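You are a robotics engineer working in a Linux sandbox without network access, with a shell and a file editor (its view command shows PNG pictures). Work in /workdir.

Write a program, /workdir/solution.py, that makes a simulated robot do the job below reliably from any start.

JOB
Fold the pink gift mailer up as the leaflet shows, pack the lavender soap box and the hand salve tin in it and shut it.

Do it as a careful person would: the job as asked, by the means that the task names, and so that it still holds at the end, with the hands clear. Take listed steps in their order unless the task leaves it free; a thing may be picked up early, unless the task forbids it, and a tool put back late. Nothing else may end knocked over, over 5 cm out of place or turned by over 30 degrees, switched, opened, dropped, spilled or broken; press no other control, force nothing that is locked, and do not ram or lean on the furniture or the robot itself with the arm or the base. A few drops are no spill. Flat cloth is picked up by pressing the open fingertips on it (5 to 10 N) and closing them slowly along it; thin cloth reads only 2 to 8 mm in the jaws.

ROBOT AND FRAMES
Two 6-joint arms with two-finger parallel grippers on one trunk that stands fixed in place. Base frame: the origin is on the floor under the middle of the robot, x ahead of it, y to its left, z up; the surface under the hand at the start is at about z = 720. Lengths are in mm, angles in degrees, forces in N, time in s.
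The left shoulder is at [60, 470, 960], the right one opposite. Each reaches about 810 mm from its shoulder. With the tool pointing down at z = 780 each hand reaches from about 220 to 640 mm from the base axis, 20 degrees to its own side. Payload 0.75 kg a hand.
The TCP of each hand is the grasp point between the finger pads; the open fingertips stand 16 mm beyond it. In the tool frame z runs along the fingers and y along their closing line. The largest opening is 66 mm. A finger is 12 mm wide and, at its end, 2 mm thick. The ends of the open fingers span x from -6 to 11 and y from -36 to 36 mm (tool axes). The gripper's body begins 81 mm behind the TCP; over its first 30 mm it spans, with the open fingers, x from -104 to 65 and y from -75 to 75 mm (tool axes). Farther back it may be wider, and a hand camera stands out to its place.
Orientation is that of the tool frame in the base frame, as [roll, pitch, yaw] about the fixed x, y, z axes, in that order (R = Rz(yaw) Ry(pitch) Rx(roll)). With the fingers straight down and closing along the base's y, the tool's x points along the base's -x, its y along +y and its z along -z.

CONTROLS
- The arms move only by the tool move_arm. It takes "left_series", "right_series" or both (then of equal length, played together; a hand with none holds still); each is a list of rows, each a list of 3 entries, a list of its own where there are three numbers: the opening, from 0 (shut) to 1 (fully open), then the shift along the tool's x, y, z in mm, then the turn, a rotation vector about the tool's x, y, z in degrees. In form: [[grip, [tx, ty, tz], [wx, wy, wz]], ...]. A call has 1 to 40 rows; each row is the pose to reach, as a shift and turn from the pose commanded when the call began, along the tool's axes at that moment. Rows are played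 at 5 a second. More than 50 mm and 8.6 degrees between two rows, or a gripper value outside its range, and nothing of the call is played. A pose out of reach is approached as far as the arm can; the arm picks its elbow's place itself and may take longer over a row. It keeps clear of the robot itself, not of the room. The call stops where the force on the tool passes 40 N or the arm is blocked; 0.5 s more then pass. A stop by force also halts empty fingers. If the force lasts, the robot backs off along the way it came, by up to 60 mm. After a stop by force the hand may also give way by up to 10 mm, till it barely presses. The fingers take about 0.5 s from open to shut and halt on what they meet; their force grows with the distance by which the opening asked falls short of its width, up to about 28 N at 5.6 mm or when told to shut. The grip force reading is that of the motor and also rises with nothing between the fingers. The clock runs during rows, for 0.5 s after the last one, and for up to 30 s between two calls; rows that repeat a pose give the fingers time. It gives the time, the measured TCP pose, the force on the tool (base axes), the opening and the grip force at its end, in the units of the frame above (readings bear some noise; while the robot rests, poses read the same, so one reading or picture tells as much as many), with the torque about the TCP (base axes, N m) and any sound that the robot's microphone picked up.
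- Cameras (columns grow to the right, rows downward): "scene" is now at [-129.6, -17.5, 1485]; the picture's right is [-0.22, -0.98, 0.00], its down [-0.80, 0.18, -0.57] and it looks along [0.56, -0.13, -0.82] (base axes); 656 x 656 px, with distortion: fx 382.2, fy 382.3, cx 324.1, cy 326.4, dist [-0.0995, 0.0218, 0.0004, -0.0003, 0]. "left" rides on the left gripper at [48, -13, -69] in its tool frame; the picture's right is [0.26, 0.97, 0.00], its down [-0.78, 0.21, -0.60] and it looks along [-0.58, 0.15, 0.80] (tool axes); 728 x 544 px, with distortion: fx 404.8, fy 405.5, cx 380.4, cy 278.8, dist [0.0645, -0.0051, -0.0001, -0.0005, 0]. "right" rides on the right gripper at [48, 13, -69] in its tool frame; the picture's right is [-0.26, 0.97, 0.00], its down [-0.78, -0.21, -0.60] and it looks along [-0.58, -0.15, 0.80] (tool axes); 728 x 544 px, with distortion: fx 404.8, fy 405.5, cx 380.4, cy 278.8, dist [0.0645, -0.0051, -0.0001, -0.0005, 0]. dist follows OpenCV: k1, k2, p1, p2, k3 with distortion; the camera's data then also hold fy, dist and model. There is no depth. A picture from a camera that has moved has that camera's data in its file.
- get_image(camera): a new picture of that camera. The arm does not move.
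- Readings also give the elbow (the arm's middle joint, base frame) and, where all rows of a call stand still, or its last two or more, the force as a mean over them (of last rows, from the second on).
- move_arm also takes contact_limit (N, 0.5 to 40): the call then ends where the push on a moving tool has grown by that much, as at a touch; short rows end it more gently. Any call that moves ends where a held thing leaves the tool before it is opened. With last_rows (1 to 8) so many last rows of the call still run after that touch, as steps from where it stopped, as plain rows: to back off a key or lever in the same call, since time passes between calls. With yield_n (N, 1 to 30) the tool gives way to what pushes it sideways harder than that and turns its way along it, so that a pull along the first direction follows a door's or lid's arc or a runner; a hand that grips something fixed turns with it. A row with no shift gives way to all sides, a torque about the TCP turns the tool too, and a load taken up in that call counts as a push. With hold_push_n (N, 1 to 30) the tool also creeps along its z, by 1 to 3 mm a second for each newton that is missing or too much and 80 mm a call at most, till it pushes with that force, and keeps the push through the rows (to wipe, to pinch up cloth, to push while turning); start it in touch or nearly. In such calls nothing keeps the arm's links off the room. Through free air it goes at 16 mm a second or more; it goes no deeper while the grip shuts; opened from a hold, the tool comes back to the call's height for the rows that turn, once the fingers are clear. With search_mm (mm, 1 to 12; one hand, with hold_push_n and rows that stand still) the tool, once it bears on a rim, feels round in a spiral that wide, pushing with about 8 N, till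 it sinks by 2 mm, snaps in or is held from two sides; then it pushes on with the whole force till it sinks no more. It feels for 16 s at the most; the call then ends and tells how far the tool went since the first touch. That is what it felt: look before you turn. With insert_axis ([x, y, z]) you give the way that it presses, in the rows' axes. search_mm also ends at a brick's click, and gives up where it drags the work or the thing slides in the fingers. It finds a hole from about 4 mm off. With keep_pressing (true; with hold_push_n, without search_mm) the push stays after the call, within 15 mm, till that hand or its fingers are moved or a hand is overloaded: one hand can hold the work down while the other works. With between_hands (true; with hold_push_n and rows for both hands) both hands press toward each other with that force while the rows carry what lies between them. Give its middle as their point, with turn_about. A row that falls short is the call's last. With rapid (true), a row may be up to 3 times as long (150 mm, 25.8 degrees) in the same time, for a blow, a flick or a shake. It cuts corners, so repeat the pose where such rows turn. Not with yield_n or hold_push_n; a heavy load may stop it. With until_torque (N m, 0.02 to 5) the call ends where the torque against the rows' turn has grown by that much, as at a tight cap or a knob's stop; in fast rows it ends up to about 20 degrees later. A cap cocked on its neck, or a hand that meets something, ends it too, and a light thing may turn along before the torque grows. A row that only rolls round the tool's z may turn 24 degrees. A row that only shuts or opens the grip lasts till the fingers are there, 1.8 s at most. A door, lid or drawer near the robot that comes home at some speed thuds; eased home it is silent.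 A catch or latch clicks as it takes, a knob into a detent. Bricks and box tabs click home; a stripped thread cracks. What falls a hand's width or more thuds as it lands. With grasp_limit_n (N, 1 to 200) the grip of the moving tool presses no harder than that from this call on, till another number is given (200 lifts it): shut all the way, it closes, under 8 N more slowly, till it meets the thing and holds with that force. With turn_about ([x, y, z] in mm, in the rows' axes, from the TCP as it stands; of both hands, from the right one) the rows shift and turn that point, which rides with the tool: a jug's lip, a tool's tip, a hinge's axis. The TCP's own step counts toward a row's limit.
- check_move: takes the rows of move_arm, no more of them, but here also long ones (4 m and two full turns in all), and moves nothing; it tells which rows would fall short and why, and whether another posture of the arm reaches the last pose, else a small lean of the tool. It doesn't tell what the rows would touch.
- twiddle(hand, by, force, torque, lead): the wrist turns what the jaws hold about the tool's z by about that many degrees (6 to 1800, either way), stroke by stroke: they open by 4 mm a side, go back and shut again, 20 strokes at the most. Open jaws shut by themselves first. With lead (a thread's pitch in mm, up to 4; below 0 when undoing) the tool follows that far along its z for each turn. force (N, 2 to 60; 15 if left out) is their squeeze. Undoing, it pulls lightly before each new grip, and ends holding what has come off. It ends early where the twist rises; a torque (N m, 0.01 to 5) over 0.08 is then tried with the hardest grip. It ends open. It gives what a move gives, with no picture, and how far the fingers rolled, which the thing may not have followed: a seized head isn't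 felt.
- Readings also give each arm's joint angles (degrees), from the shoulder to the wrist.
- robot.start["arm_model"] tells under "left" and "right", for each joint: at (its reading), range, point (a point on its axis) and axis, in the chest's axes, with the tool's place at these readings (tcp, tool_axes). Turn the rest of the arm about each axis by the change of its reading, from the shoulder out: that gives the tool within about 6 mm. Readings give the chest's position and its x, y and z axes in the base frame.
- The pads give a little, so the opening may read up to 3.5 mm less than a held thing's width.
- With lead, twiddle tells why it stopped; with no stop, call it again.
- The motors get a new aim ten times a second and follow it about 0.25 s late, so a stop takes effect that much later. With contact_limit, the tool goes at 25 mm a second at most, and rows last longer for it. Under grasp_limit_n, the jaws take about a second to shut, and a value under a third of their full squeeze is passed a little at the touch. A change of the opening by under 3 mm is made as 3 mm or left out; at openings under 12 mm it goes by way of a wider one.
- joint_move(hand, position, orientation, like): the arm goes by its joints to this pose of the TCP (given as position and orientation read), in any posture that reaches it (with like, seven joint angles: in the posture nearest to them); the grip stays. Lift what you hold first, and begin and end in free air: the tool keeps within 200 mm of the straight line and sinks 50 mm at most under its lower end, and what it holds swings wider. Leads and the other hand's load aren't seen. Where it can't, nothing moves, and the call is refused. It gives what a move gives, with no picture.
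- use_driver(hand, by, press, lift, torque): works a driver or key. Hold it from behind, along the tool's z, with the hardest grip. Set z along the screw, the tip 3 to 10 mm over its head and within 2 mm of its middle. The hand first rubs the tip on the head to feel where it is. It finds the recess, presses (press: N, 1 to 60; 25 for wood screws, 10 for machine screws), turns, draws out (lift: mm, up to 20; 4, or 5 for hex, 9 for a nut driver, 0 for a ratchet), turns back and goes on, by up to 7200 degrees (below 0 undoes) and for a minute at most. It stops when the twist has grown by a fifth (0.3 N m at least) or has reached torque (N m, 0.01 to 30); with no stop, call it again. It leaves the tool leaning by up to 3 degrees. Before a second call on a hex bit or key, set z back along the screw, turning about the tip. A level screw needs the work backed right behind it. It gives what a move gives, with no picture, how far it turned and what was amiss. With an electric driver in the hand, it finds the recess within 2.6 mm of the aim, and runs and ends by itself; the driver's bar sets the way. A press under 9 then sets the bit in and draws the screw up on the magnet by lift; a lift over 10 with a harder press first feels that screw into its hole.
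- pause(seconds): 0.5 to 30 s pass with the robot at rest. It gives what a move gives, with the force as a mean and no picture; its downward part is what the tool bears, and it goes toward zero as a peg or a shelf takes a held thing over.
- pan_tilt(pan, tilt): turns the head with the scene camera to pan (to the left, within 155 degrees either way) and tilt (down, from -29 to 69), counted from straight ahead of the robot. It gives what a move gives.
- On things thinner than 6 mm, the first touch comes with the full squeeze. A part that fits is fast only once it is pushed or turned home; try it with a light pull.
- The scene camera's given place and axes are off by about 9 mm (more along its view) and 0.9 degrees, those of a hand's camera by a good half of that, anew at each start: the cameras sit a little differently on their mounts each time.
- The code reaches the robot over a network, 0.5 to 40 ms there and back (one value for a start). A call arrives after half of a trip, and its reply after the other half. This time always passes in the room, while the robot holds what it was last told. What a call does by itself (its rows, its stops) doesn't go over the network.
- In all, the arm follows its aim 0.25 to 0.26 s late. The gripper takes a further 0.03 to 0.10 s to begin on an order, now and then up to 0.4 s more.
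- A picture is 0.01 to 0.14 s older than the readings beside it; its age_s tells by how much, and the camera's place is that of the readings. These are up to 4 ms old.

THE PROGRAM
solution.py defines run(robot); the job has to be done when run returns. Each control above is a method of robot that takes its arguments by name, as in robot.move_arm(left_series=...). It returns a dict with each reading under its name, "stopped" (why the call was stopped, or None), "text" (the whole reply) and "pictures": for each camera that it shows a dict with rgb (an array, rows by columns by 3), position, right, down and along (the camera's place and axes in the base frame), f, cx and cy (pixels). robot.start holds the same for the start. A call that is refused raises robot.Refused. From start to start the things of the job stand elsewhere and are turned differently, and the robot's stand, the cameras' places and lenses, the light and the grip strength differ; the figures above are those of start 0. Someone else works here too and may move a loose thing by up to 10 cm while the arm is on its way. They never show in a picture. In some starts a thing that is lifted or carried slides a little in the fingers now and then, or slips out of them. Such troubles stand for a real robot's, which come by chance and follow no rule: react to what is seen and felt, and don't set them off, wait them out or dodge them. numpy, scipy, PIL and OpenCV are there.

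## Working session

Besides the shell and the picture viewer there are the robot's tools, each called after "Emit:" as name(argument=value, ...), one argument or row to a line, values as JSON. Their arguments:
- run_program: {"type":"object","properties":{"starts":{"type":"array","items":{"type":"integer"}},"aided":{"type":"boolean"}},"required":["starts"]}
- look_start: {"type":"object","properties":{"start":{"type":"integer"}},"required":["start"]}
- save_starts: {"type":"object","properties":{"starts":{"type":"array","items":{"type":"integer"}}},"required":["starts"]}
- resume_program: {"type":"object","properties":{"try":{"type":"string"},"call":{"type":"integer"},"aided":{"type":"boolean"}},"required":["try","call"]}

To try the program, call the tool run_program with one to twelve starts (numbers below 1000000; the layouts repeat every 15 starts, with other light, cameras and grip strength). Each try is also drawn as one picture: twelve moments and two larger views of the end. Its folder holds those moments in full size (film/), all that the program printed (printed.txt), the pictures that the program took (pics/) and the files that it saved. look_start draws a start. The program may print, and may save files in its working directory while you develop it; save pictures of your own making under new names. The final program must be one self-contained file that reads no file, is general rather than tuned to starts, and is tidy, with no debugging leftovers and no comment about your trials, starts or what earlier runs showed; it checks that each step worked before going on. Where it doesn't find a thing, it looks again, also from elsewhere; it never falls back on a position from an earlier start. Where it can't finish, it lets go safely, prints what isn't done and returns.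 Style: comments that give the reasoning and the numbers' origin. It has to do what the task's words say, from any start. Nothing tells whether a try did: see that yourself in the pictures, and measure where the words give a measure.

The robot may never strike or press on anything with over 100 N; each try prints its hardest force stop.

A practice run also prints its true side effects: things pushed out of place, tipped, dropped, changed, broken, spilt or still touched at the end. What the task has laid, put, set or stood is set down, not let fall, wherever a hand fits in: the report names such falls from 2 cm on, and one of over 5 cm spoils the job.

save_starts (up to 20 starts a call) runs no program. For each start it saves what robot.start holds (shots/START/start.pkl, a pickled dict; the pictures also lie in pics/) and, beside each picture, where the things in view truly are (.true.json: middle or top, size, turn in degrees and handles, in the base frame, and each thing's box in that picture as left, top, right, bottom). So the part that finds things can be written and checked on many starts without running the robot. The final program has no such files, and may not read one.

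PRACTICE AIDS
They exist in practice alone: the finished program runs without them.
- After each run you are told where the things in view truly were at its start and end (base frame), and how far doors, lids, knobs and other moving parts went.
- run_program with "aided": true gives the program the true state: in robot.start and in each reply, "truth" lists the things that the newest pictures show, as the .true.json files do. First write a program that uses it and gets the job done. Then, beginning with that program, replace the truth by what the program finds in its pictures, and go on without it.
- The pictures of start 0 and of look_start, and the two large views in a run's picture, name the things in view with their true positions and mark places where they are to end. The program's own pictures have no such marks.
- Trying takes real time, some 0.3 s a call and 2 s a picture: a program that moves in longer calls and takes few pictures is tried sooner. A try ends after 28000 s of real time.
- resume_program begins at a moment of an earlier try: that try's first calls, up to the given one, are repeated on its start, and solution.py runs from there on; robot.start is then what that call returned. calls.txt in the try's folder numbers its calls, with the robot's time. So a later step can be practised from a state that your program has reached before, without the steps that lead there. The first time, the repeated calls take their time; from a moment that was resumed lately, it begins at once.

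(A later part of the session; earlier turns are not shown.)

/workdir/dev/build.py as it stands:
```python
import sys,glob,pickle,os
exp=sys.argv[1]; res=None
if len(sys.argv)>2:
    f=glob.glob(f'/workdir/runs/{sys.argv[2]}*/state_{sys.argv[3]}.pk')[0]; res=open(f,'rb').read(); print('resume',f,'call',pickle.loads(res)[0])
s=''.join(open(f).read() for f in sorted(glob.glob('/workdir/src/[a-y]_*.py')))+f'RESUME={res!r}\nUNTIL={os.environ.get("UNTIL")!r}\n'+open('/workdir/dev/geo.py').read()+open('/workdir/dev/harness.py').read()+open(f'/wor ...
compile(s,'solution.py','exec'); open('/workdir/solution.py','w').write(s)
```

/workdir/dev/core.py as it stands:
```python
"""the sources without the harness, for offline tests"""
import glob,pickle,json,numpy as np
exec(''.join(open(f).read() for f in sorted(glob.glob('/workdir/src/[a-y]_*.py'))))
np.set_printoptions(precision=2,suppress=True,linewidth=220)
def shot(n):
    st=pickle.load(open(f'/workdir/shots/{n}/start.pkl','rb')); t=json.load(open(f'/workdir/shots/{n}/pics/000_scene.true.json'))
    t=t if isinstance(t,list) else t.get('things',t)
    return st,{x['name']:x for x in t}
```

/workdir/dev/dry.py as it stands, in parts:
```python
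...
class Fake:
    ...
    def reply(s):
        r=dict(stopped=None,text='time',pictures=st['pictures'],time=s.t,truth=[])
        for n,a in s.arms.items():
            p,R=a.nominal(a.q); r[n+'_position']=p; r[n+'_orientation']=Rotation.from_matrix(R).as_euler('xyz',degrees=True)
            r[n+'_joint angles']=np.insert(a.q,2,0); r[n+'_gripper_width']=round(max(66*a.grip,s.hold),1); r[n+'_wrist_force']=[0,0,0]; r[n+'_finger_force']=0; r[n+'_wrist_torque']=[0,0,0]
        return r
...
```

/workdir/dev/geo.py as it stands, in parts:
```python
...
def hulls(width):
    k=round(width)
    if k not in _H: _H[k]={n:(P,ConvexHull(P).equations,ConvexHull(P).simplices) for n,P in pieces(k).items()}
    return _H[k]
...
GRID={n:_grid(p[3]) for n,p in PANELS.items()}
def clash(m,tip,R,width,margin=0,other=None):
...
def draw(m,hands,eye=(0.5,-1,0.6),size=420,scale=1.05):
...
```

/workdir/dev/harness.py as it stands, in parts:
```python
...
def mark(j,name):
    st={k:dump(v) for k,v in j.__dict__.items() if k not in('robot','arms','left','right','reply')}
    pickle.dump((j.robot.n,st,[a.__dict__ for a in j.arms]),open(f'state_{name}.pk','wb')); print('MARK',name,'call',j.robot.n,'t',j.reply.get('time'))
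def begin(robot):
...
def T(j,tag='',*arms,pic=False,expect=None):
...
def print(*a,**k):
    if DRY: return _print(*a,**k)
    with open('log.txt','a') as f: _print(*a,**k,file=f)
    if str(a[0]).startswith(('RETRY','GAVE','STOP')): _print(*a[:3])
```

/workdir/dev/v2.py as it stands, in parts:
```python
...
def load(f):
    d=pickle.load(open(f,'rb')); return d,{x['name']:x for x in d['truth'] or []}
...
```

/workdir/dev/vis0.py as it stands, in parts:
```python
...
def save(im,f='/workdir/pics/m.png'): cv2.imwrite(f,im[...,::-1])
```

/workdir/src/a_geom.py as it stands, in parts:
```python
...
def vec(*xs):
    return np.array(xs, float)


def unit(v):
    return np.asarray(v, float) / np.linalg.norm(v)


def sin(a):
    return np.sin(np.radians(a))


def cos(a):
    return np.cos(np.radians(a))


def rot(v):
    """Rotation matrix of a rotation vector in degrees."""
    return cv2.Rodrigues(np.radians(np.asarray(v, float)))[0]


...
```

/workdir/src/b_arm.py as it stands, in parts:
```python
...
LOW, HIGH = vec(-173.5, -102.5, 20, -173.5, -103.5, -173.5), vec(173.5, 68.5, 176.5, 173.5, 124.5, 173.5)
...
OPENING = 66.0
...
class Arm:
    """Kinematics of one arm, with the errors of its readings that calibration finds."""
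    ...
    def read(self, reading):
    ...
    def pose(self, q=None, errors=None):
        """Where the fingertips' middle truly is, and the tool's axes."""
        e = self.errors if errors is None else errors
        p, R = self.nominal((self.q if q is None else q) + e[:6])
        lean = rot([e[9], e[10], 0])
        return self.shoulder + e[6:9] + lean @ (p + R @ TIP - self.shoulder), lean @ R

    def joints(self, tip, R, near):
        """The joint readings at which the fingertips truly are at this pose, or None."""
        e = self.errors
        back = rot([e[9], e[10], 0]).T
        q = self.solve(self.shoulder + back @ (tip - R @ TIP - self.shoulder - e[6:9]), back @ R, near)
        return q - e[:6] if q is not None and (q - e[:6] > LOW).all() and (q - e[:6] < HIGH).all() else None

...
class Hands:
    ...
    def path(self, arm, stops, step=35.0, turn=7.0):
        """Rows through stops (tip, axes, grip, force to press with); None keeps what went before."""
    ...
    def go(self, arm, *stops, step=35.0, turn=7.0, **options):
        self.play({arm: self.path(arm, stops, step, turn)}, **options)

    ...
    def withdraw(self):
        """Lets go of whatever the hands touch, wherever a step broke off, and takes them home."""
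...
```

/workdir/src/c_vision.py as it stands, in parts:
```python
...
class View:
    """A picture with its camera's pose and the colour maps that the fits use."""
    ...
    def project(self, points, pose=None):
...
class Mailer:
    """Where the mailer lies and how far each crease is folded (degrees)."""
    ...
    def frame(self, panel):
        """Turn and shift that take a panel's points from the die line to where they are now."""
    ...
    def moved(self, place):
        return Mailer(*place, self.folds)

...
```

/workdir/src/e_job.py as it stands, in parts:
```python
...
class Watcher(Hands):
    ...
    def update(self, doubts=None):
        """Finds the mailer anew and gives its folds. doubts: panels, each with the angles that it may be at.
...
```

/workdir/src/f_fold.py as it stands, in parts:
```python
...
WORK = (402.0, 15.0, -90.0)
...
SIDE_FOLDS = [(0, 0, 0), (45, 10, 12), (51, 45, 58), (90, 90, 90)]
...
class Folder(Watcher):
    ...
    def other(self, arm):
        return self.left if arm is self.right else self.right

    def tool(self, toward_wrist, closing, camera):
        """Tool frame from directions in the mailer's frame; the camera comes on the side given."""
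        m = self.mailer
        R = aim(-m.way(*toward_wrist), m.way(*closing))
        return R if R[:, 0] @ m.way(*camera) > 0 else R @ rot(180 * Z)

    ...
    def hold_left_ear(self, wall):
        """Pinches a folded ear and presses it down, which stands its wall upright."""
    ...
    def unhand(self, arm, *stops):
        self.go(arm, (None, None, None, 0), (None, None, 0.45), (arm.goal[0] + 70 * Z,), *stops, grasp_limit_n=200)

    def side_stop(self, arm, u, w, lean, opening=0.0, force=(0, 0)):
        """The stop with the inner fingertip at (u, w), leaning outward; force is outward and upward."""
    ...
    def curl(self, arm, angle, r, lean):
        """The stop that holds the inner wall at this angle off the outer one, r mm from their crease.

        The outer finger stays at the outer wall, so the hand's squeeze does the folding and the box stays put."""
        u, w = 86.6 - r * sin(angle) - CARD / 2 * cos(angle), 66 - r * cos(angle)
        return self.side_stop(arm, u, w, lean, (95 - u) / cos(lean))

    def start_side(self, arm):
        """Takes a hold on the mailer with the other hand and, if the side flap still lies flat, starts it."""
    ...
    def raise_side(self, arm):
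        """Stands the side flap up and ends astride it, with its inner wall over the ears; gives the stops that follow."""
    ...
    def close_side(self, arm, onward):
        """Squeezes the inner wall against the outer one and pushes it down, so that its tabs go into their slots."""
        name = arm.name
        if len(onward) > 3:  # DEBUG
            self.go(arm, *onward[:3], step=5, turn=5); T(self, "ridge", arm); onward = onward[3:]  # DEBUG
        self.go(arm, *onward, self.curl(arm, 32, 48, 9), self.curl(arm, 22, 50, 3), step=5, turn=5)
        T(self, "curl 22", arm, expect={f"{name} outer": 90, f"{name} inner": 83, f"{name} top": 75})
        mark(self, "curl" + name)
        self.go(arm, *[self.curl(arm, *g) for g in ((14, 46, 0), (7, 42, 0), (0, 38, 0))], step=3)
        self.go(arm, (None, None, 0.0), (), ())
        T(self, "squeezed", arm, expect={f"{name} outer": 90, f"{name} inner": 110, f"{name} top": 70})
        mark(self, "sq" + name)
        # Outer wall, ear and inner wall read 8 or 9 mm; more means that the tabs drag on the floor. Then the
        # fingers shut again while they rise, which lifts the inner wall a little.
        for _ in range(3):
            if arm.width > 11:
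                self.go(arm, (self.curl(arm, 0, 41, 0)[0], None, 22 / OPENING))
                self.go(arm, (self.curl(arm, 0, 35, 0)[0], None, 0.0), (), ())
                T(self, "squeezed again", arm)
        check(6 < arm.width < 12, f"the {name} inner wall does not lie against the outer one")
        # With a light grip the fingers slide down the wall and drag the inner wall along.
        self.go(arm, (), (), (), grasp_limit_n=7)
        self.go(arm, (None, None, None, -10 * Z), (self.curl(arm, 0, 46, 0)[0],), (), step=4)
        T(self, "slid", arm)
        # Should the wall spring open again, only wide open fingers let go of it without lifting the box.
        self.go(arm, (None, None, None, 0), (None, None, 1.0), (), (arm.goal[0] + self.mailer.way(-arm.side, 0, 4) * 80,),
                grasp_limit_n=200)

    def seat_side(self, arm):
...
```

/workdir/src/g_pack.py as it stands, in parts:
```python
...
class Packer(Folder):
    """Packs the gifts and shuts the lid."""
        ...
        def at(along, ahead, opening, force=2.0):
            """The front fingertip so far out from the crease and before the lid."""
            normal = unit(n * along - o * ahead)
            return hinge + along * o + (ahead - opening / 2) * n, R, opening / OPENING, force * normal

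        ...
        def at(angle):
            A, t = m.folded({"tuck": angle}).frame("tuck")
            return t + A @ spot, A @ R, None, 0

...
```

```bash
cd /workdir && cat > dev/k5.py <<'E'
import sys; sys.path.insert(0,'/workdir/dev')
from core import *
exec(open('/workdir/dev/geo.py').read())
from scipy.optimize import differential_evolution
st,_=shot(0); L,Rr=Arm('left',st),Arm('right',st)
j=Packer.__new__(Packer); j.left,j.right=L,Rr
def samples(width):
    out=[]
    for k,(V,E,S) in hulls(width).items():
        e={tuple(sorted((s[i],s[(i+1)%3]))) for s in S for i in range(3)}
        out+=[V[a]+(V[b]-V[a])*t for a,b in e for t in np.arange(0,1,8/max(8,np.linalg.norm(V[a]-V[b])))]
    return np.array(out)
SM={0:samples(0),9:samples(9)}
def dist(P,tip,R,w,skip=()):
    Q=(P-tip)@R; return min((Q@E[:,:3].T+E[:,3]).max(1).min() for k,(V,E,_) in hulls(w).items() if k not in skip)
def setup(arm):
    f={'back':92,'front':90}
    for s in('left','right'):
        f|={f'{s} back ear':90,f'{s} front ear':90}
        if s=='right' or arm is L: f|={f'{s} outer':90,f'{s} top':90,f'{s} inner':90}
    m=j.mailer=Mailer(*WORK,f)
    def pts(names): return np.concatenate([(GRID[n]@m.frame(n)[0].T+m.frame(n)[1])[::3] for n in names])
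    own=[f'{arm.name} {k}' for k in('outer','top','inner','back ear','front ear')]
    return m,pts([n for n in GRID if n not in own and n not in('base','floor')]),pts(own)
def margin(arm,tip,R,sign):
    q=arm.joints(tip,R,sign)
    return (-20,None) if q is None else (min(abs(q[4]),*(q-LOW),*(HIGH-q)),q.round())
def ev(x,arm,S,show=False):
    m,P,O=S; s=-arm.side; other=j.other(arm); fr,v0,v1,a,b,roll=x
    R1=j.tool((0,-sin(fr),cos(fr)),(s,0,0),(0,-1,0)); t1=m.at(90*s,v0,28+6*sin(fr))
    R2=j.tool(unit((-s*np.tan(np.radians(a)),-np.tan(np.radians(b)),1)),(0,1,0),(s,0,0))@rot(s*roll*Z); t2=m.at(88*s,v1,66)
    W1=SM[9]@R1.T+t1; W2=SM[0]@R2.T+t2
    d=[dist(P,t1,R1,9),dist(P,t2,R2,0),min(dist(W1,t2,R2,0),dist(W2,t1,R1,9)),dist(O,t2,R2,0,('f+','f-')),dist(O,t1,R1,9,('f+','f-'))]
    m1,q1=margin(arm,t1,R1,-1); m2,q2=margin(other,t2,R2,1)
    if show: print(np.round(x),np.round(d),round(m1),q1,round(m2),q2)
    return -min(*d,2*m1,2*m2)+0.1*abs(a)+0.03*abs(fr)
if __name__=='__main__':
  for arm in (Rr,L):
    S=setup(arm)
    for rr in((-45,45),(45,135),(135,225),(-135,-45)):
        r=differential_evolution(ev,[(25,60),(-15,25),(0,45),(0,60),(-10,45),rr],args=(arm,S),maxiter=25,popsize=8,seed=1,polish=False)
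        print(arm.name,round(r.fun,1),end=' '); ev(r.x,arm,S,True)
E
time python3 dev/k5.py
```

```text
right 11.7 [ 56. -14.  26.   8.  19. -39.] [-9. -9. -8. 68. 35.] 22 [ 69.  46. 101.  94. -51. -41.] 4 [  60.   64.   35.  -14.   65. -166.]
right 12.4 [ 39. -10.  17.  24.  -2.  87.] [-6. -9. -8. 90. 33.] 27 [ 63.  41.  97. 118. -40. -68.] 7 [51. 61. 42. 19. 60. 47.]
right 11.8 [ 58. -12.  18.   9.  20. 163.] [-9. -7. -9. 66. 35.] 22 [ 69.  47. 101.  93. -53. -40.] 6 [ 61.  63.  38. -14.  62.  -6.]
right 5.0 [ 40.   6.  32.  54.   9. -89.] [ 2.  2.  2. 85. 22.] 26 [ 62.  42.  95. 117. -39. -69.] 16 [ 46.  52.  76.  84.  29. 158.]
left 12.6 [ 59. -12.  21.  13.  21.  14.] [-10.  -7.  -7.  64.  36.] 24 [ 68.  45. 108.  87. -53. -33.] 0 [ 61.  68.  28. -14.  63. 144.]
left 12.6 [53. 19. 17. 31. -2. 92.] [-5. -8. -1. 89. 11.] 25 [ 62.  43. 104.  91. -45. -42.] 3 [51. 65. 36. 24. 57. 40.]
left 12.8 [ 59. -14.  39.  15.  30. 173.] [-10.  -7.  -9.  48.  37.] 24 [ 68.  44. 108.  87. -53. -33.] 1 [ 62.  68.  32. -23.  56.  -8.]
left 4.5 [ 31.  -6.  32.  55.  10. -88.] [ 4.  2.  2. 85. 33.] 31 [ 58.  38. 101. 129. -35. -81.] 7 [ 49.  56.  68.  78.  28. 166.]
real	0m30.877s
user	0m30.933s
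sys	0m0.056s
```

View /workdir/runs/085_start4/film.png

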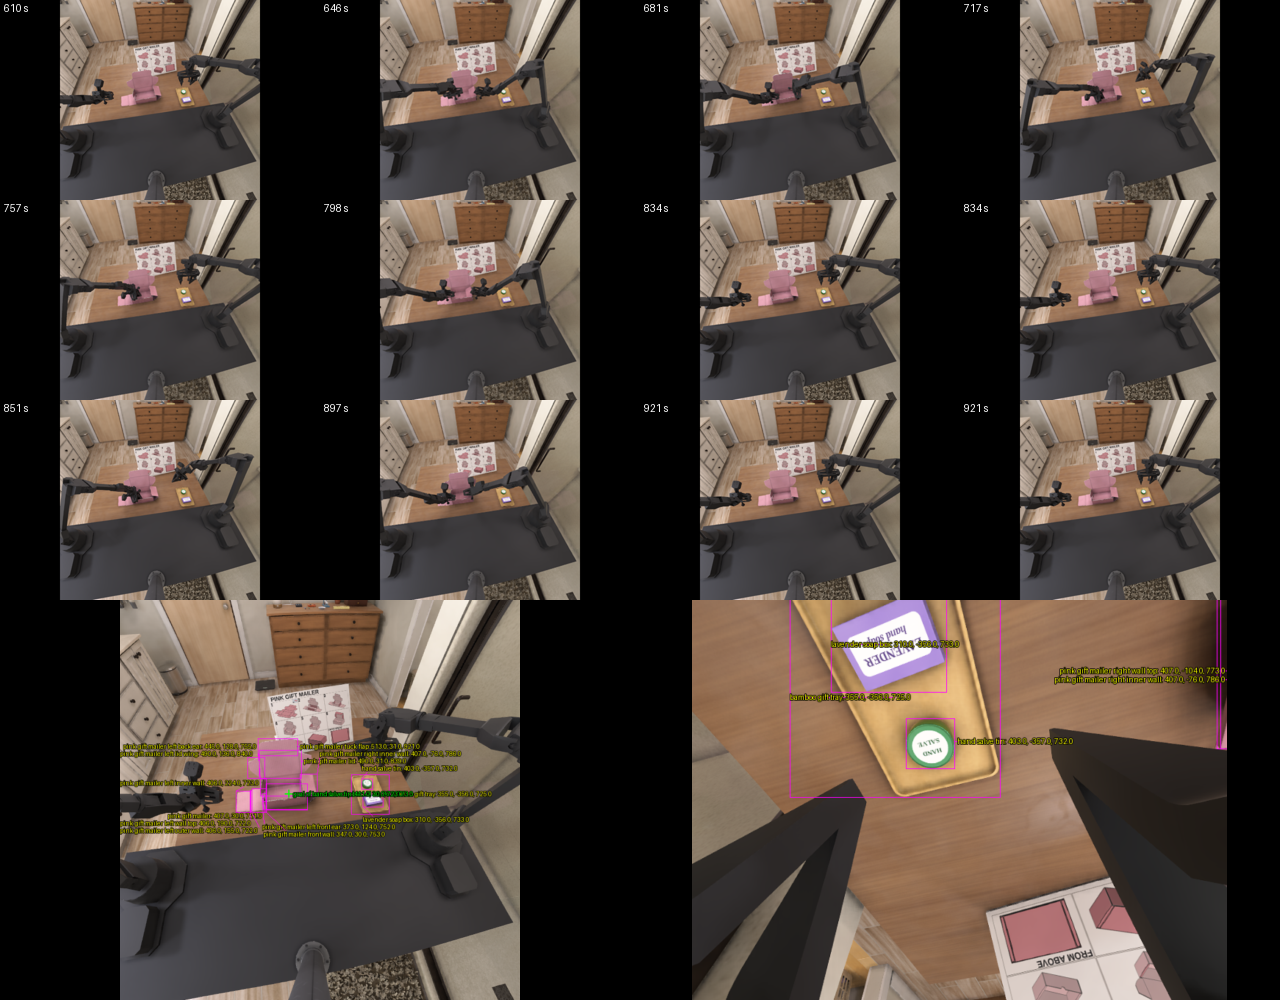

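```bash
cd /workdir && ls runs/085_start4/film; tail -40 runs/085_start4/calls.txt | cut -c1-170; ls runs | tail -20; ls runs/08[0-4]*/state*
```

```text
00_610s.png
01_646s.png
02_681s.png
03_717s.png
04_757s.png
05_798s.png
06_834s.png
07_834s.png
08_851s.png
09_897s.png
10_921s.png
11_921s.png
353 829.2 s joint_move
354 831.3 s move_arm
355 834.3 s move_arm
356 834.3 s get_image
357 834.3 s get_image
358 840.3 s move_arm
359 841.4 s move_arm
360 842.3 s move_arm
361 844.7 s move_arm
362 846.0 s joint_move
363 851.1 s move_arm
364 851.1 s get_image
365 854.0 s move_arm
366 857.6 s move_arm
367 860.1 s move_arm
368 864.8 s move_arm
369 868.9 s move_arm
370 870.5 s move_arm
371 872.7 s move_arm
372 876.2 s move_arm
373 879.5 s move_arm
374 881.1 s move_arm
375 882.9 s move_arm
376 885.0 s move_arm
377 886.2 s joint_move
378 887.0 s joint_move
379 891.7 s move_arm
380 894.0 s move_arm
381 895.7 s move_arm
382 896.9 s move_arm
383 898.9 s move_arm
384 901.6 s move_arm
385 905.0 s move_arm
386 907.1 s move_arm
387 909.8 s move_arm
388 914.7 s move_arm
389 916.0 s joint_move
390 918.2 s move_arm
391 921.1 s move_arm
392 921.1 s get_image
069_start0
070_start0
071_start0
072_start0
073_start0
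074_start0
075_start0
076_start0
077_start0
078_start0
079_start0
080_start0
080_start1
080_start4
080_start6
081_start4
082_start4
083_start0
084_start4
085_start4
runs/080_start0/state_back.pk
runs/080_start0/state_cal.pk
runs/080_start0/state_curlleft.pk
runs/080_start0/state_curlright.pk
runs/080_start0/state_fail1.pk
runs/080_start0/state_fail2.pk
runs/080_start0/state_fail3.pk
runs/080_start0/state_fail4.pk
runs/080_start0/state_front.pk
runs/080_start0/state_lears.pk
runs/080_start0/state_left.pk
runs/080_start0/state_moved.pk
runs/080_start0/state_rears.pk
runs/080_start0/state_right.pk
runs/080_start0/state_sqleft.pk
runs/080_start0/state_sqright.pk
runs/080_start1/state_back.pk
runs/080_start1/state_cal.pk
runs/080_start1/state_fail1.pk
runs/080_start1/state_fail2.pk
runs/080_start1/state_fail3.pk
runs/080_start1/state_fail4.pk
runs/080_start1/state_moved.pk
runs/080_start4/state_back.pk
runs/080_start4/state_cal.pk
runs/080_start4/state_curlright.pk
runs/080_start4/state_fail1.pk
runs/080_start4/state_fail2.pk
runs/080_start4/state_fail3.pk
runs/080_start4/state_fail4.pk
runs/080_start4/state_front.pk
runs/080_start4/state_lears.pk
runs/080_start4/state_moved.pk
runs/080_start4/state_rears.pk
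runs/080_start4/state_sqright.pk
runs/080_start6/state_back.pk
runs/080_start6/state_cal.pk
runs/080_start6/state_curlleft.pk
runs/080_start6/state_curlright.pk
runs/080_start6/state_fail1.pk
runs/080_start6/state_fail2.pk
runs/080_start6/state_fail3.pk
runs/080_start6/state_fail4.pk
runs/080_start6/state_front.pk
runs/080_start6/state_lears.pk
runs/080_start6/state_left.pk
runs/080_start6/state_moved.pk
runs/080_start6/state_rears.pk
runs/080_start6/state_right.pk
runs/080_start6/state_sqleft.pk
runs/080_start6/state_sqright.pk
runs/081_start4/state_started.pk
runs/082_start4/state_astride.pk
runs/084_start4/state_curlright.pk
runs/084_start4/state_fail1.pk
runs/084_start4/state_fail2.pk
runs/084_start4/state_fail3.pk
runs/084_start4/state_fail4.pk
runs/084_start4/state_sqright.pk
```

```bash
cd /workdir && python3 -c "
from PIL import Image
a=Image.open('runs/085_start4/film/09_897s.png'); print(a.size)
w,h=a.size
a.crop((int(w*.25),int(h*.25),int(w*.7),int(h*.6))).resize((900,700),Image.LANCZOS).save('/tmp/a.png')"
```

```text
(640, 400)
```

View /tmp/a.png

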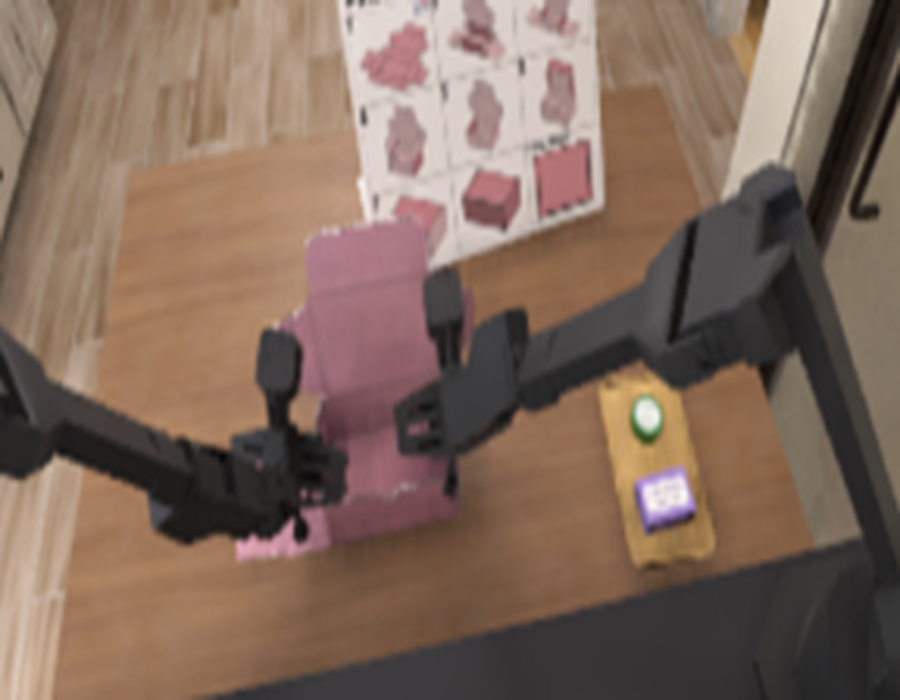

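```bash
cd /workdir && cat > dev/o1.py <<'E'
import sys; sys.path.insert(0,'/workdir/dev')
from core import *
exec(open('/workdir/dev/geo.py').read())
ims=[]
for f,i in [(a.split(':')[0],int(a.split(':')[1])) for a in sys.argv[1:]]:
    d=pickle.load(open(f,'rb')); v=View(d['pic'],d['pose']); k=3
    im=cv2.resize(np.uint8(255*(v.rgb[...,::-1]/255.)**.6),None,fx=k,fy=k,interpolation=cv2.INTER_CUBIC); tip,R,w=d['hands'][i]
    for n,(V,E,S) in hulls(w).items():
        P=np.int32((v.project(V@R.T+tip)+.5)*k); cv2.polylines(im,[cv2.convexHull(P)],True,(0,255,0) if n=='d405' else (0,200,255),1)
    c=np.int32(v.project(tip+R@vec(-40,0,-100))*k); x,y=np.clip(c-250,0,656*k-500); ims.append(im[y:y+500,x:x+500])
cv2.imwrite('/tmp/a.png',np.hstack(ims))
E
python3 dev/o1.py runs/085_start4/p364_scene.pkl:1 runs/085_start4/p364_scene.pkl:0 runs/085_start4/p392_scene.pkl:1
```

```text
(no output)
```

View /tmp/a.png

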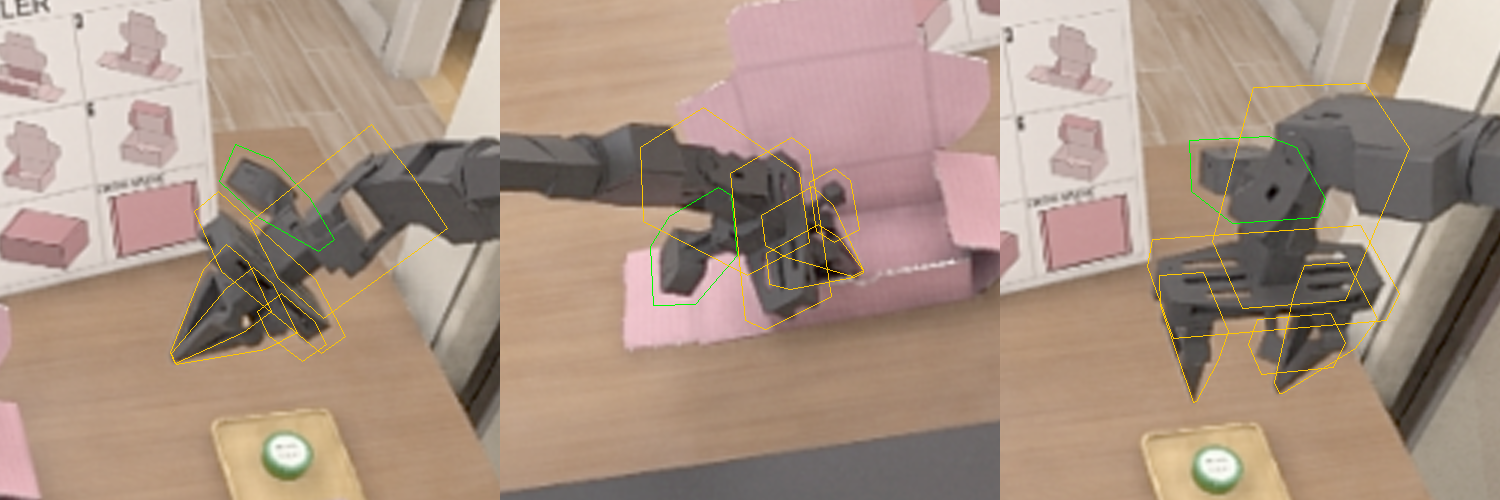

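```bash
cd /workdir && cat > dev/o2.py <<'E'
import sys; sys.path.insert(0,'/workdir/dev')
from core import *
exec(open('/workdir/dev/geo.py').read())
n,st,arms=pickle.load(open(sys.argv[1],'rb'))
A=[]
for d in arms:
    a=Arm.__new__(Arm); a.__dict__.update(d); A.append(a)
m=Mailer(*st['mailer'][1:4],st['tfolds']); off=eval(sys.argv[2]); m=m.moved(np.r_[m.at(*off[:2])[:2],m.yaw+off[2]])
print(st['tfolds'])
H=[(*a.pose(),a.width) for a in A]
for i,a in enumerate(A):
    print(a.name,a.q.round(),a.aimed.round(),m.R.T@(H[i][0]-m.at(0,0)),m.R.T@H[i][1][:,2],m.R.T@a.goal[1][:,2],clash(m,*H[i],25,H[1-i]))
cv2.imwrite('/tmp/a.png',np.hstack([draw(m,H,e,450,1.1) for e in ((0.01,-1,.05),(1,0.01,.05),(.01,-.01,1))]))
E
python3 dev/o2.py runs/085_start4/state_curlright.pk "(-6.1,3.1,-.7)"
```

```text
{'front': 89.9, 'back': 91.0, 'lid': -5.4, 'tuck': -1.2, 'right front ear': 89.4, 'right back ear': 87.6, 'left front ear': 81.2, 'left back ear': 75.1, 'right outer': 88.6, 'right top': 9.8, 'right inner': 132.6, 'left outer': 0.5, 'left top': 0.4, 'left inner': 0.3, 'right wing': 17.4, 'left wing': 0.0}
left [  52.   35.  118. -114.   27.  144.] [  53.   35.  118. -114.   27.  144.] [-99.64  23.3   38.63] [ 0.23  0.7  -0.67] [ 0.25  0.7  -0.67] ['f-/front:3', 'rail/front:20', 'cube/front:16', 'f+/left back ear:1', 'f-/left back ear:-1', 'f+/left front ear:11', 'f-/left front ear:-5', 'rail/left front ear:21', 'cube/left front ear:17']
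right [ 58.  44.  87. 129. -35. -82.] [ 58.  45.  87. 129. -35. -82.] [78.71 14.09 38.88] [-0.07  0.58 -0.81] [-0.05  0.57 -0.82] ['f-/floor:25', 'f+/front:16', 'f-/front:16', 'cube/front:25', 'f-/right back ear:1', 'f-/right front ear:4', 'f-/right outer:-1', 'cube/right outer:23', 'f-/right top:1', 'rail/right top:24', 'cube/right top:20', 'f+/right inner:1', 'f-/right inner:3', 'rail/right inner:24', 'cube/right inner:20']
```

View /tmp/a.png

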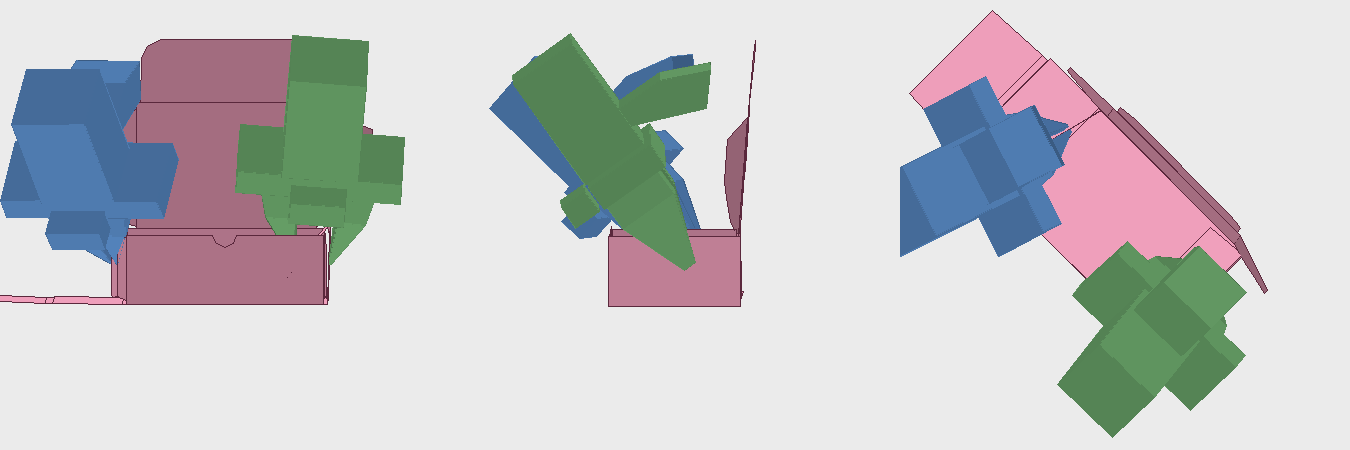

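```bash
cd /workdir && cat > dev/e50.py <<'E'
def run(robot):
    j=begin(robot); arm=j.right
    for g,f in ((11,16),(15,22),(20,26)):
        j.go(arm,(None,None,0.0,0),(),(),grasp_limit_n=g)
        j.go(arm,(None,None,None,-f*Z),(j.curl(arm,0,46,0)[0],),(),step=4)
        T(j,f'slid {g} {f}',arm); print(j.reply['right_finger_force'])
        if j.clicks: break
        j.go(arm,(None,None,None,0))
        j.go(arm,(j.curl(arm,0,41,0)[0],None,14/OPENING)); j.go(arm,(j.curl(arm,0,34,0)[0],),())
        T(j,'regrip',arm)
E
python3 dev/build.py e50 085_start4 sqright
```

```text
resume /workdir/runs/085_start4/state_sqright.pk call 381
```

Emit:
resume_program(
  try="runs/085_start4",
  call=381,
  aided=true,
)

```text
start 4: the program ran to its end; ended at 918 s after 15 calls; force stops 0; side effects: gift mailer left back ear is still touched; gift mailer right inner is still touched; gift mailer left front ear is still touched; picture: runs/086_start4/film.png
truly, at the start (base frame, mm): pink gift mailer middle [343.0, -14.0, 721.0], turned -122.0 degrees; lavender soap box middle [310.0, -356.0, 733.0], turned -87.0 degrees; pink gift mailer inside top [346.0, -16.0, 723.0], turned -122.0 degrees; hand salve tin middle [403.0, -357.0, 732.0], turned -91.0 degrees; pink gift mailer back wall middle [419.0, -63.0, 721.0], turned to -0.0 degrees (shut 90.0, open 0.0); pink gift mailer front wall middle [266.0, 34.0, 721.0], turned to 0.0 degrees (shut 90.0, open 0.0); pink gift mailer left outer wall middle [409.0, 92.0, 721.0], turned to -0.0 degrees (shut 90.0, open 0.0); pink gift mailer left back ear middle [480.0, 37.0, 721.0], turned to 0.0 degrees (shut 90.0, open 0.0); pink gift mailer left front ear middle [329.0, 131.0, 721.0], turned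 to -0.0 degrees (shut 90.0, open 0.0); pink gift mailer left wall top middle [428.0, 121.0, 721.0], turned to 0.0 degrees (shut 90.0, open 0.0); pink gift mailer right outer wall middle [276.0, -120.0, 721.0], turned to -0.0 degrees (shut 90.0, open 0.0); pink gift mailer right back ear middle [356.0, -160.0, 721.0], turned to 0.0 degrees (shut 90.0, open 0.0); pink gift mailer left inner wall middle [446.0, 150.0, 721.0], turned to 0.0 degrees (shut 90.0, open 0.0); pink gift mailer lid middle [495.0, -110.0, 721.0], turned to -0.0 degrees (shut 90.0, open 0.0); pink gift mailer right wall top middle [258.0, -150.0, 721.0], turned to 0.0 degrees (shut 90.0, open 0.0); pink gift mailer left lid wing middle [551.0, -21.0, 721.0], turned to 0.0 degrees (shut 90.0, open 0.0)
truly, at the end (base frame, mm): pink gift mailer middle [405.0, 26.0, 725.0], turned -89.0 degrees; lavender soap box middle [310.0, -356.0, 733.0], turned -87.0 degrees; pink gift mailer inside top [409.0, 26.0, 726.0], turned -89.0 degrees; hand salve tin middle [403.0, -357.0, 732.0], turned -91.0 degrees; pink gift mailer right inner wall middle [406.0, -56.0, 764.0], turned to 121.7 degrees (shut 90.0, open 0.0); pink gift mailer right wall top middle [406.0, -62.0, 793.0], turned to 50.2 degrees (shut 90.0, open 0.0); pink gift mailer left back ear middle [438.0, 126.0, 751.0], turned to 71.4 degrees (shut 90.0, open 0.0); pink gift mailer right front ear middle [374.0, -63.0, 758.0], turned to 89.8 degrees (shut 90.0, open 0.0); pink gift mailer left outer wall middle [403.0, 151.0, 722.0], turned to 2.1 degrees (shut 90.0, open 0.0); pink gift mailer left lid wing middle [469.0, 137.0, 842.0], turned to 0.0 degrees (shut 90.0, open 0.0); pink gift mailer right lid wing middle [469.0, -74.0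, 850.0], turned to 5.2 degrees (shut 90.0, open 0.0); pink gift mailer back wall middle [464.0, 28.0, 757.0], turned to 90.3 degrees (shut 90.0, open 0.0); pink gift mailer left inner wall middle [402.0, 220.0, 722.0], turned to 0.3 degrees (shut 90.0, open 0.0); pink gift mailer front wall middle [346.0, 26.0, 756.0], turned to 90.7 degrees (shut 90.0, open 0.0); pink gift mailer lid middle [470.0, 31.0, 845.0], turned to -6.9 degrees (shut 90.0, open 0.0); pink gift mailer tuck flap middle [480.0, 34.0, 930.0], turned to -1.2 degrees (shut 90.0, open 0.0)
truly, parts that move: pink gift mailer back wall turns from 90 (shut) to 0 (open) degrees: -0 at the start, -0 to 91.7 on the way, 90.3 at the end; pink gift mailer front wall turns from 90 (shut) to 0 (open) degrees: 0 at the start, 0 to 91.7 on the way, 90.7 at the end; pink gift mailer left outer wall turns from 90 (shut) to 0 (open) degrees: -0 at the start, -0 to 2.1 on the way, 2.1 at the end; pink gift mailer left back ear turns from 90 (shut) to 0 (open) degrees: 0 at the start, 0 to 75.9 on the way, 71.4 at the end; pink gift mailer left front ear turns from 90 (shut) to 0 (open) degrees: -0 at the start, -0 to 91.4 on the way, 79.7 at the end; pink gift mailer left wall top turns from 90 (shut) to 0 (open) degrees: 0 at the start, 0 to 0.4 on the way, 0.4 at the end; pink gift mailer right outer wall turns from 90 (shut) to 0 (open) degrees: -0 at the start, -0 to 90.5 on the way, 90.2 at the end; pink gift mailer right back ear turns from 90 (shut) to 0 (open) degrees: 0 at the start, 0 to 0 on the way, 0 at the end
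```

```bash
cd /workdir && cat runs/086*/log.txt
```

```text
[383] slid 11 16: F=90 B=90 lfe=81 lbe=73 rO=90 rT=60 rI=119 rW=5 | off [-0.8 -3.1] -1.4 | r miss [-2 -4 -5] F [-5 1 11] w 9 f-/right back ear:0 f-/right outer:-1 f+/right inner:1
9.4
[386] regrip: rT=52 rI=122 | off [ 0.4 -3.4] -1.6 tilt 1 z 723.0 | r miss [-2 -2 0] F [-5 2 -3] w 14 f-/right outer:-0
[388] slid 15 22: lfe=80 rT=61 rI=119 | off [ 1.6 -5.7] -2.1 | r miss [ 1 -5 -8] F [-1 0 17] w 9 f-/right back ear:0 f-/right outer:-1
15.5
[391] regrip: rT=50 rI=122 lO=1 | off [ 2.5 -4.7] -1.3 tilt 1 z 724.0 | r miss [-2 -1 -0] F [-5 3 -3] w 14 f-/right back ear:-0 f-/right outer:-2 f-/right top:-0
[393] slid 20 26: lfe=79 lbe=72 rT=60 rI=119 | off [ 3.2 -7.4] -1.9 | r miss [ 3 -4 -8] F [ 3 -1 23] w 9 f-/right back ear:1 f-/right outer:-1 f+/right inner:1
20.6
[396] regrip: lfe=80 rT=50 rI=122 | off [ 4.6 -6.6] -1.5 tilt 2 z 725.0 | r miss [ 0 -0 0] F [-5 3 -2] w 15 f-/right back ear:-0 f-/right outer:-2 f-/right top:-0
```

```bash
cd /workdir && cat > dev/e51.py <<'E'
def run(robot):
    j=begin(robot); arm=j.right; j.withdraw()
    side="right outer, right top, right inner"
    j.update({side: SIDE_FOLDS}); j.start_side(arm); j.raise_side(arm)
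    j.go(j.left,(None,None,0,0),(j.left.goal[0]+95*Z,),(j.mailer.at(-130,-30,130),))
    j.hold_left_ear("front"); j.unhand(j.left); j.hold_left_ear("back"); mark(j,'held')
    at=lambda *s:j.side_stop(arm,*s)
    j.go(arm,at(79,68,64,40,(-2.5,-5)),step=5); T(j,'a',arm)
    for f in (10,14,18,22):
        j.go(arm,at(78,66,64,46,(-f/4,-f)),(),()); T(j,f'f {f}',arm)
    mark(j,'ridge')
    j.close_side(arm,[j.curl(arm,*g) for g in ((55,20,34),(42,32,22))]); j.seat_side(arm)
E
python3 - <<'E'
import sys; sys.path.insert(0,'/workdir/dev'); from ed import sub
sub('f_fold.py','''        if len(onward) > 3:  # DEBUG
            self.go(arm, *onward[:3], step=5, turn=5); T(self, "ridge", arm); onward = onward[3:]  # DEBUG
''','')
E
python3 dev/build.py e51 084_start4 fail3
```

```text
resume /workdir/runs/084_start4/state_fail3.pk call 356
```

Emit:
resume_program(
  try="runs/084_start4",
  call=356,
  aided=true,
)

```text
start 4: the program crashed; ended at 912 s after 33 calls; force stops 0; side effects: gift mailer left back ear is still touched; gift mailer right side is still touched; gift mailer right inner is still touched; gift mailer left front ear is still touched; picture: runs/087_start4/film.png
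truly, at the start (base frame, mm): pink gift mailer middle [343.0, -14.0, 721.0], turned -122.0 degrees; lavender soap box middle [310.0, -356.0, 733.0], turned -87.0 degrees; pink gift mailer inside top [346.0, -16.0, 723.0], turned -122.0 degrees; hand salve tin middle [403.0, -357.0, 732.0], turned -91.0 degrees; pink gift mailer back wall middle [419.0, -63.0, 721.0], turned to -0.0 degrees (shut 90.0, open 0.0); pink gift mailer front wall middle [266.0, 34.0, 721.0], turned to 0.0 degrees (shut 90.0, open 0.0); pink gift mailer left outer wall middle [409.0, 92.0, 721.0], turned to -0.0 degrees (shut 90.0, open 0.0); pink gift mailer left back ear middle [480.0, 37.0, 721.0], turned to 0.0 degrees (shut 90.0, open 0.0); pink gift mailer left front ear middle [329.0, 131.0, 721.0], turned to -0.0 degrees (shut 90.0, open 0.0); pink gift mailer left wall top middle [428.0, 121.0, 721.0], turned to 0.0 degrees (shut 90.0, open 0.0); pink gift mailer right outer wall middle [276.0, -120.0, 721.0], turned to -0.0 degrees (shut 90.0, open 0.0); pink gift mailer right back ear middle [356.0, -160.0, 721.0], turned to 0.0 degrees (shut 90.0, open 0.0); pink gift mailer left inner wall middle [446.0, 150.0, 721.0], turned to 0.0 degrees (shut 90.0, open 0.0); pink gift mailer lid middle [495.0, -110.0, 721.0], turned to -0.0 degrees (shut 90.0, open 0.0); pink gift mailer right wall top middle [258.0, -150.0, 721.0], turned to 0.0 degrees (shut 90.0, open 0.0); pink gift mailer left lid wing middle [551.0, -21.0, 721.0], turned to 0.0 degrees (shut 90.0, open 0.0)
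truly, at the end (base frame, mm): pink gift mailer middle [415.0, 34.0, 721.0], turned -86.0 degrees; lavender soap box middle [310.0, -356.0, 733.0], turned -87.0 degrees; pink gift mailer inside top [419.0, 35.0, 723.0], turned -86.0 degrees; hand salve tin middle [403.0, -357.0, 732.0], turned -91.0 degrees; pink gift mailer right wall top middle [421.0, -60.0, 788.0], turned to -7.4 degrees (shut 90.0, open 0.0); pink gift mailer right inner wall middle [420.0, -39.0, 768.0], turned to 145.1 degrees (shut 90.0, open 0.0); pink gift mailer left back ear middle [442.0, 133.0, 752.0], turned to 75.0 degrees (shut 90.0, open 0.0); pink gift mailer right outer wall middle [421.0, -59.0, 753.0], turned to 89.5 degrees (shut 90.0, open 0.0); pink gift mailer right front ear middle [389.0, -58.0, 751.0], turned to 89.5 degrees (shut 90.0, open 0.0); pink gift mailer left outer wall middle [407.0, 159.0, 722.0], turned to 0.0 degrees (shut 90.0, open 0.0); pink gift mailer right lid wing middle [491.0, -65.0, 842.0], turned to 15.6 degrees (shut 90.0, open 0.0); pink gift mailer left lid wing middle [483.0, 144.0, 840.0], turned to 0.0 degrees (shut 90.0, open 0.0); pink gift mailer left inner wall middle [402.0, 228.0, 722.0], turned to 0.3 degrees (shut 90.0, open 0.0); pink gift mailer back wall middle [474.0, 38.0, 753.0], turned to 90.3 degrees (shut 90.0, open 0.0); pink gift mailer front wall middle [357.0, 30.0, 753.0], turned to 91.6 degrees (shut 90.0, open 0.0); pink gift mailer lid middle [489.0, 39.0, 840.0], turned to -16.5 degrees (shut 90.0, open 0.0)
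truly, parts that move: pink gift mailer back wall turns from 90 (shut) to 0 (open) degrees: -0 at the start, -0 to 91.8 on the way, 90.3 at the end; pink gift mailer front wall turns from 90 (shut) to 0 (open) degrees: 0 at the start, 0 to 92 on the way, 91.6 at the end; pink gift mailer left outer wall turns from 90 (shut) to 0 (open) degrees: -0 at the start, -0 to 0.5 on the way, 0 at the end; pink gift mailer left back ear turns from 90 (shut) to 0 (open) degrees: 0 at the start, 0 to 79.1 on the way, 75 at the end; pink gift mailer left front ear turns from 90 (shut) to 0 (open) degrees: -0 at the start, -0 to 81.2 on the way, 81.2 at the end; pink gift mailer left wall top turns from 90 (shut) to 0 (open) degrees: 0 at the start, 0 to 0.4 on the way, 0.4 at the end; pink gift mailer right outer wall turns from 90 (shut) to 0 (open) degrees: -0 at the start, -0 to 90.4 on the way, 89.5 at the end; pink gift mailer right back ear turns from 90 (shut) to 0 (open) degrees: 0 at the start, 0 to 0 on the way, 0 at the end
Traceback (most recent call last):
  File "solution.py", line 1842, in run
    j.close_side(arm,[j.curl(arm,*g) for g in ((55,20,34),(42,32,22))]); j.seat_side(arm)
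    ~~~~~~~~~~~~^^^^^^^^^^^^^^^^^^^^^^^^^^^^^^^^^^^^^^^^^^^^^^^^^^^^^^^
  File "solution.py", line 1339, in close_side
    check(6 < arm.width < 12, f"the {name} inner wall does not lie against the outer one")
    ~~~~~^^^^^^^^^^^^^^^^^^^^^^^^^^^^^^^^^^^^^^^^^^^^^^^^^^^^^^^^^^^^^^^^^^^^^^^^^^^^^^^^^
  File "solution.py", line 57, in check
    raise Failed(otherwise)
<run_path>.Failed: the right inner wall does not lie against the outer one
```

```bash
cd /workdir && cat runs/087*/log.txt
```

```text
   see [408.1  35.  -87. ] 0.94 {'back': 80, 'right outer': 46, 'right top': 50, 'right inner': 60} err [-0.4  0.5  0.1]
   see [408.4  34.2 -86.9] 0.95 {'back': 80} err [-0.6  0.3  0.2]
[367] astride: F=88 B=78 lid=-5 tuck=-1 lfe=81 lbe=72 rO=90 rT=39 rI=83 rW=3 | off [0.3 0.6] -0.2 | r miss [-1 -5 -3] F [ 9 -6 10] w 42 f-/right front ear:0 f-/right outer:-0 f+/right top:-1 f+/right inner:-1
[371] ear held: F=92 rO=85 rT=37 | off [-5.6 1.7] 0.2 | l miss [-5 -4 -4] F [-4 -3 5] w 3 f+/left front ear:-4
[375] ear held: F=90 B=92 lbe=76 | off [-7. 2.6] -1.4 | l miss [-7 5 -1] F [-3 0 10] w 2 f+/left back ear:-0 f-/left back ear:-1 f-/left front ear:-5
MARK held call 375 t 883.9
[376] a: rI=85 | off [-7. 2.2] -1.4 | r miss [-6 -8 -5] F [-2 2 -1] w 40 f-/right outer:1 f+/right top:1 f+/right inner:0
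[377] f 10: rO=75 rT=32 rI=87 | off [-7. 2.] -1.4 | r miss [-5 -9 -3] F [ 3 -0 11] w 45 f+/right inner:-1
[378] f 14: rT=30 rI=90 | off [-7. 1.8] -1.2 | r miss [-6 -9 -4] F [ 4 -3 15] w 46 f-/right outer:1 f+/right inner:-0
[379] f 18: rO=77 rT=16 rI=105 | off [-7. 1.8] -1.2 | r miss [-7 -9 -4] F [ 3 -2 19] w 44 f-/right outer:0 f+/right inner:-1
[380] f 22: rT=13 rI=108 | off [-7. 1.8] -1.2 | r miss [-7 -9 -4] F [ 8 -3 28] w 44 f-/right outer:0 f+/right inner:-1
MARK ridge call 380 t 890.0
[381] curl 22: F=92 lbe=78 rO=82 rT=-8 rI=128 | off [-9.2 8.9] 2.7 | r miss [-11 11 32] F [10 -8 24] w 42 f-/right outer:-2 f-/right top:-3 f+/right inner:0 f-/right inner:-3
MARK curlright call 381 t 895.2
[383] squeezed: lbe=75 rO=86 rT=-6 rI=134 | off [-4. 4.6] 1.8 | r miss [-12 5 23] F [-2 -1 7] w 29 f-/right outer:-1 f-/right top:-2 f+/right inner:0 f-/right inner:-2
MARK sqright call 383 t 903.8
[385] squeezed again: lid=-13 rO=88 rT=-8 rI=140 rW=8 | off [-4.1 4.2] 1.6 | r miss [-11 5 20] F [-4 3 6] w 24 f-/right outer:-1 f-/right top:-2 f+/right inner:-0 f-/right inner:-2
[387] squeezed again: lid=-15 rT=-9 rI=143 rW=11 | off [-4.1 4.2] 1.6 | r miss [-11 5 20] F [-5 2 6] w 22 f-/right outer:-1 f-/right top:-2 f+/right inner:0 f-/right inner:-2
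[389] squeezed again: B=90 lid=-16 rO=90 rT=-7 rI=145 rW=16 | off [-3.1 3.6] 1.4 | r miss [-11 4 19] F [-5 1 5] w 21 f-/right outer:-2 f-/right top:-1 f+/right inner:1 f-/right inner:-1
```

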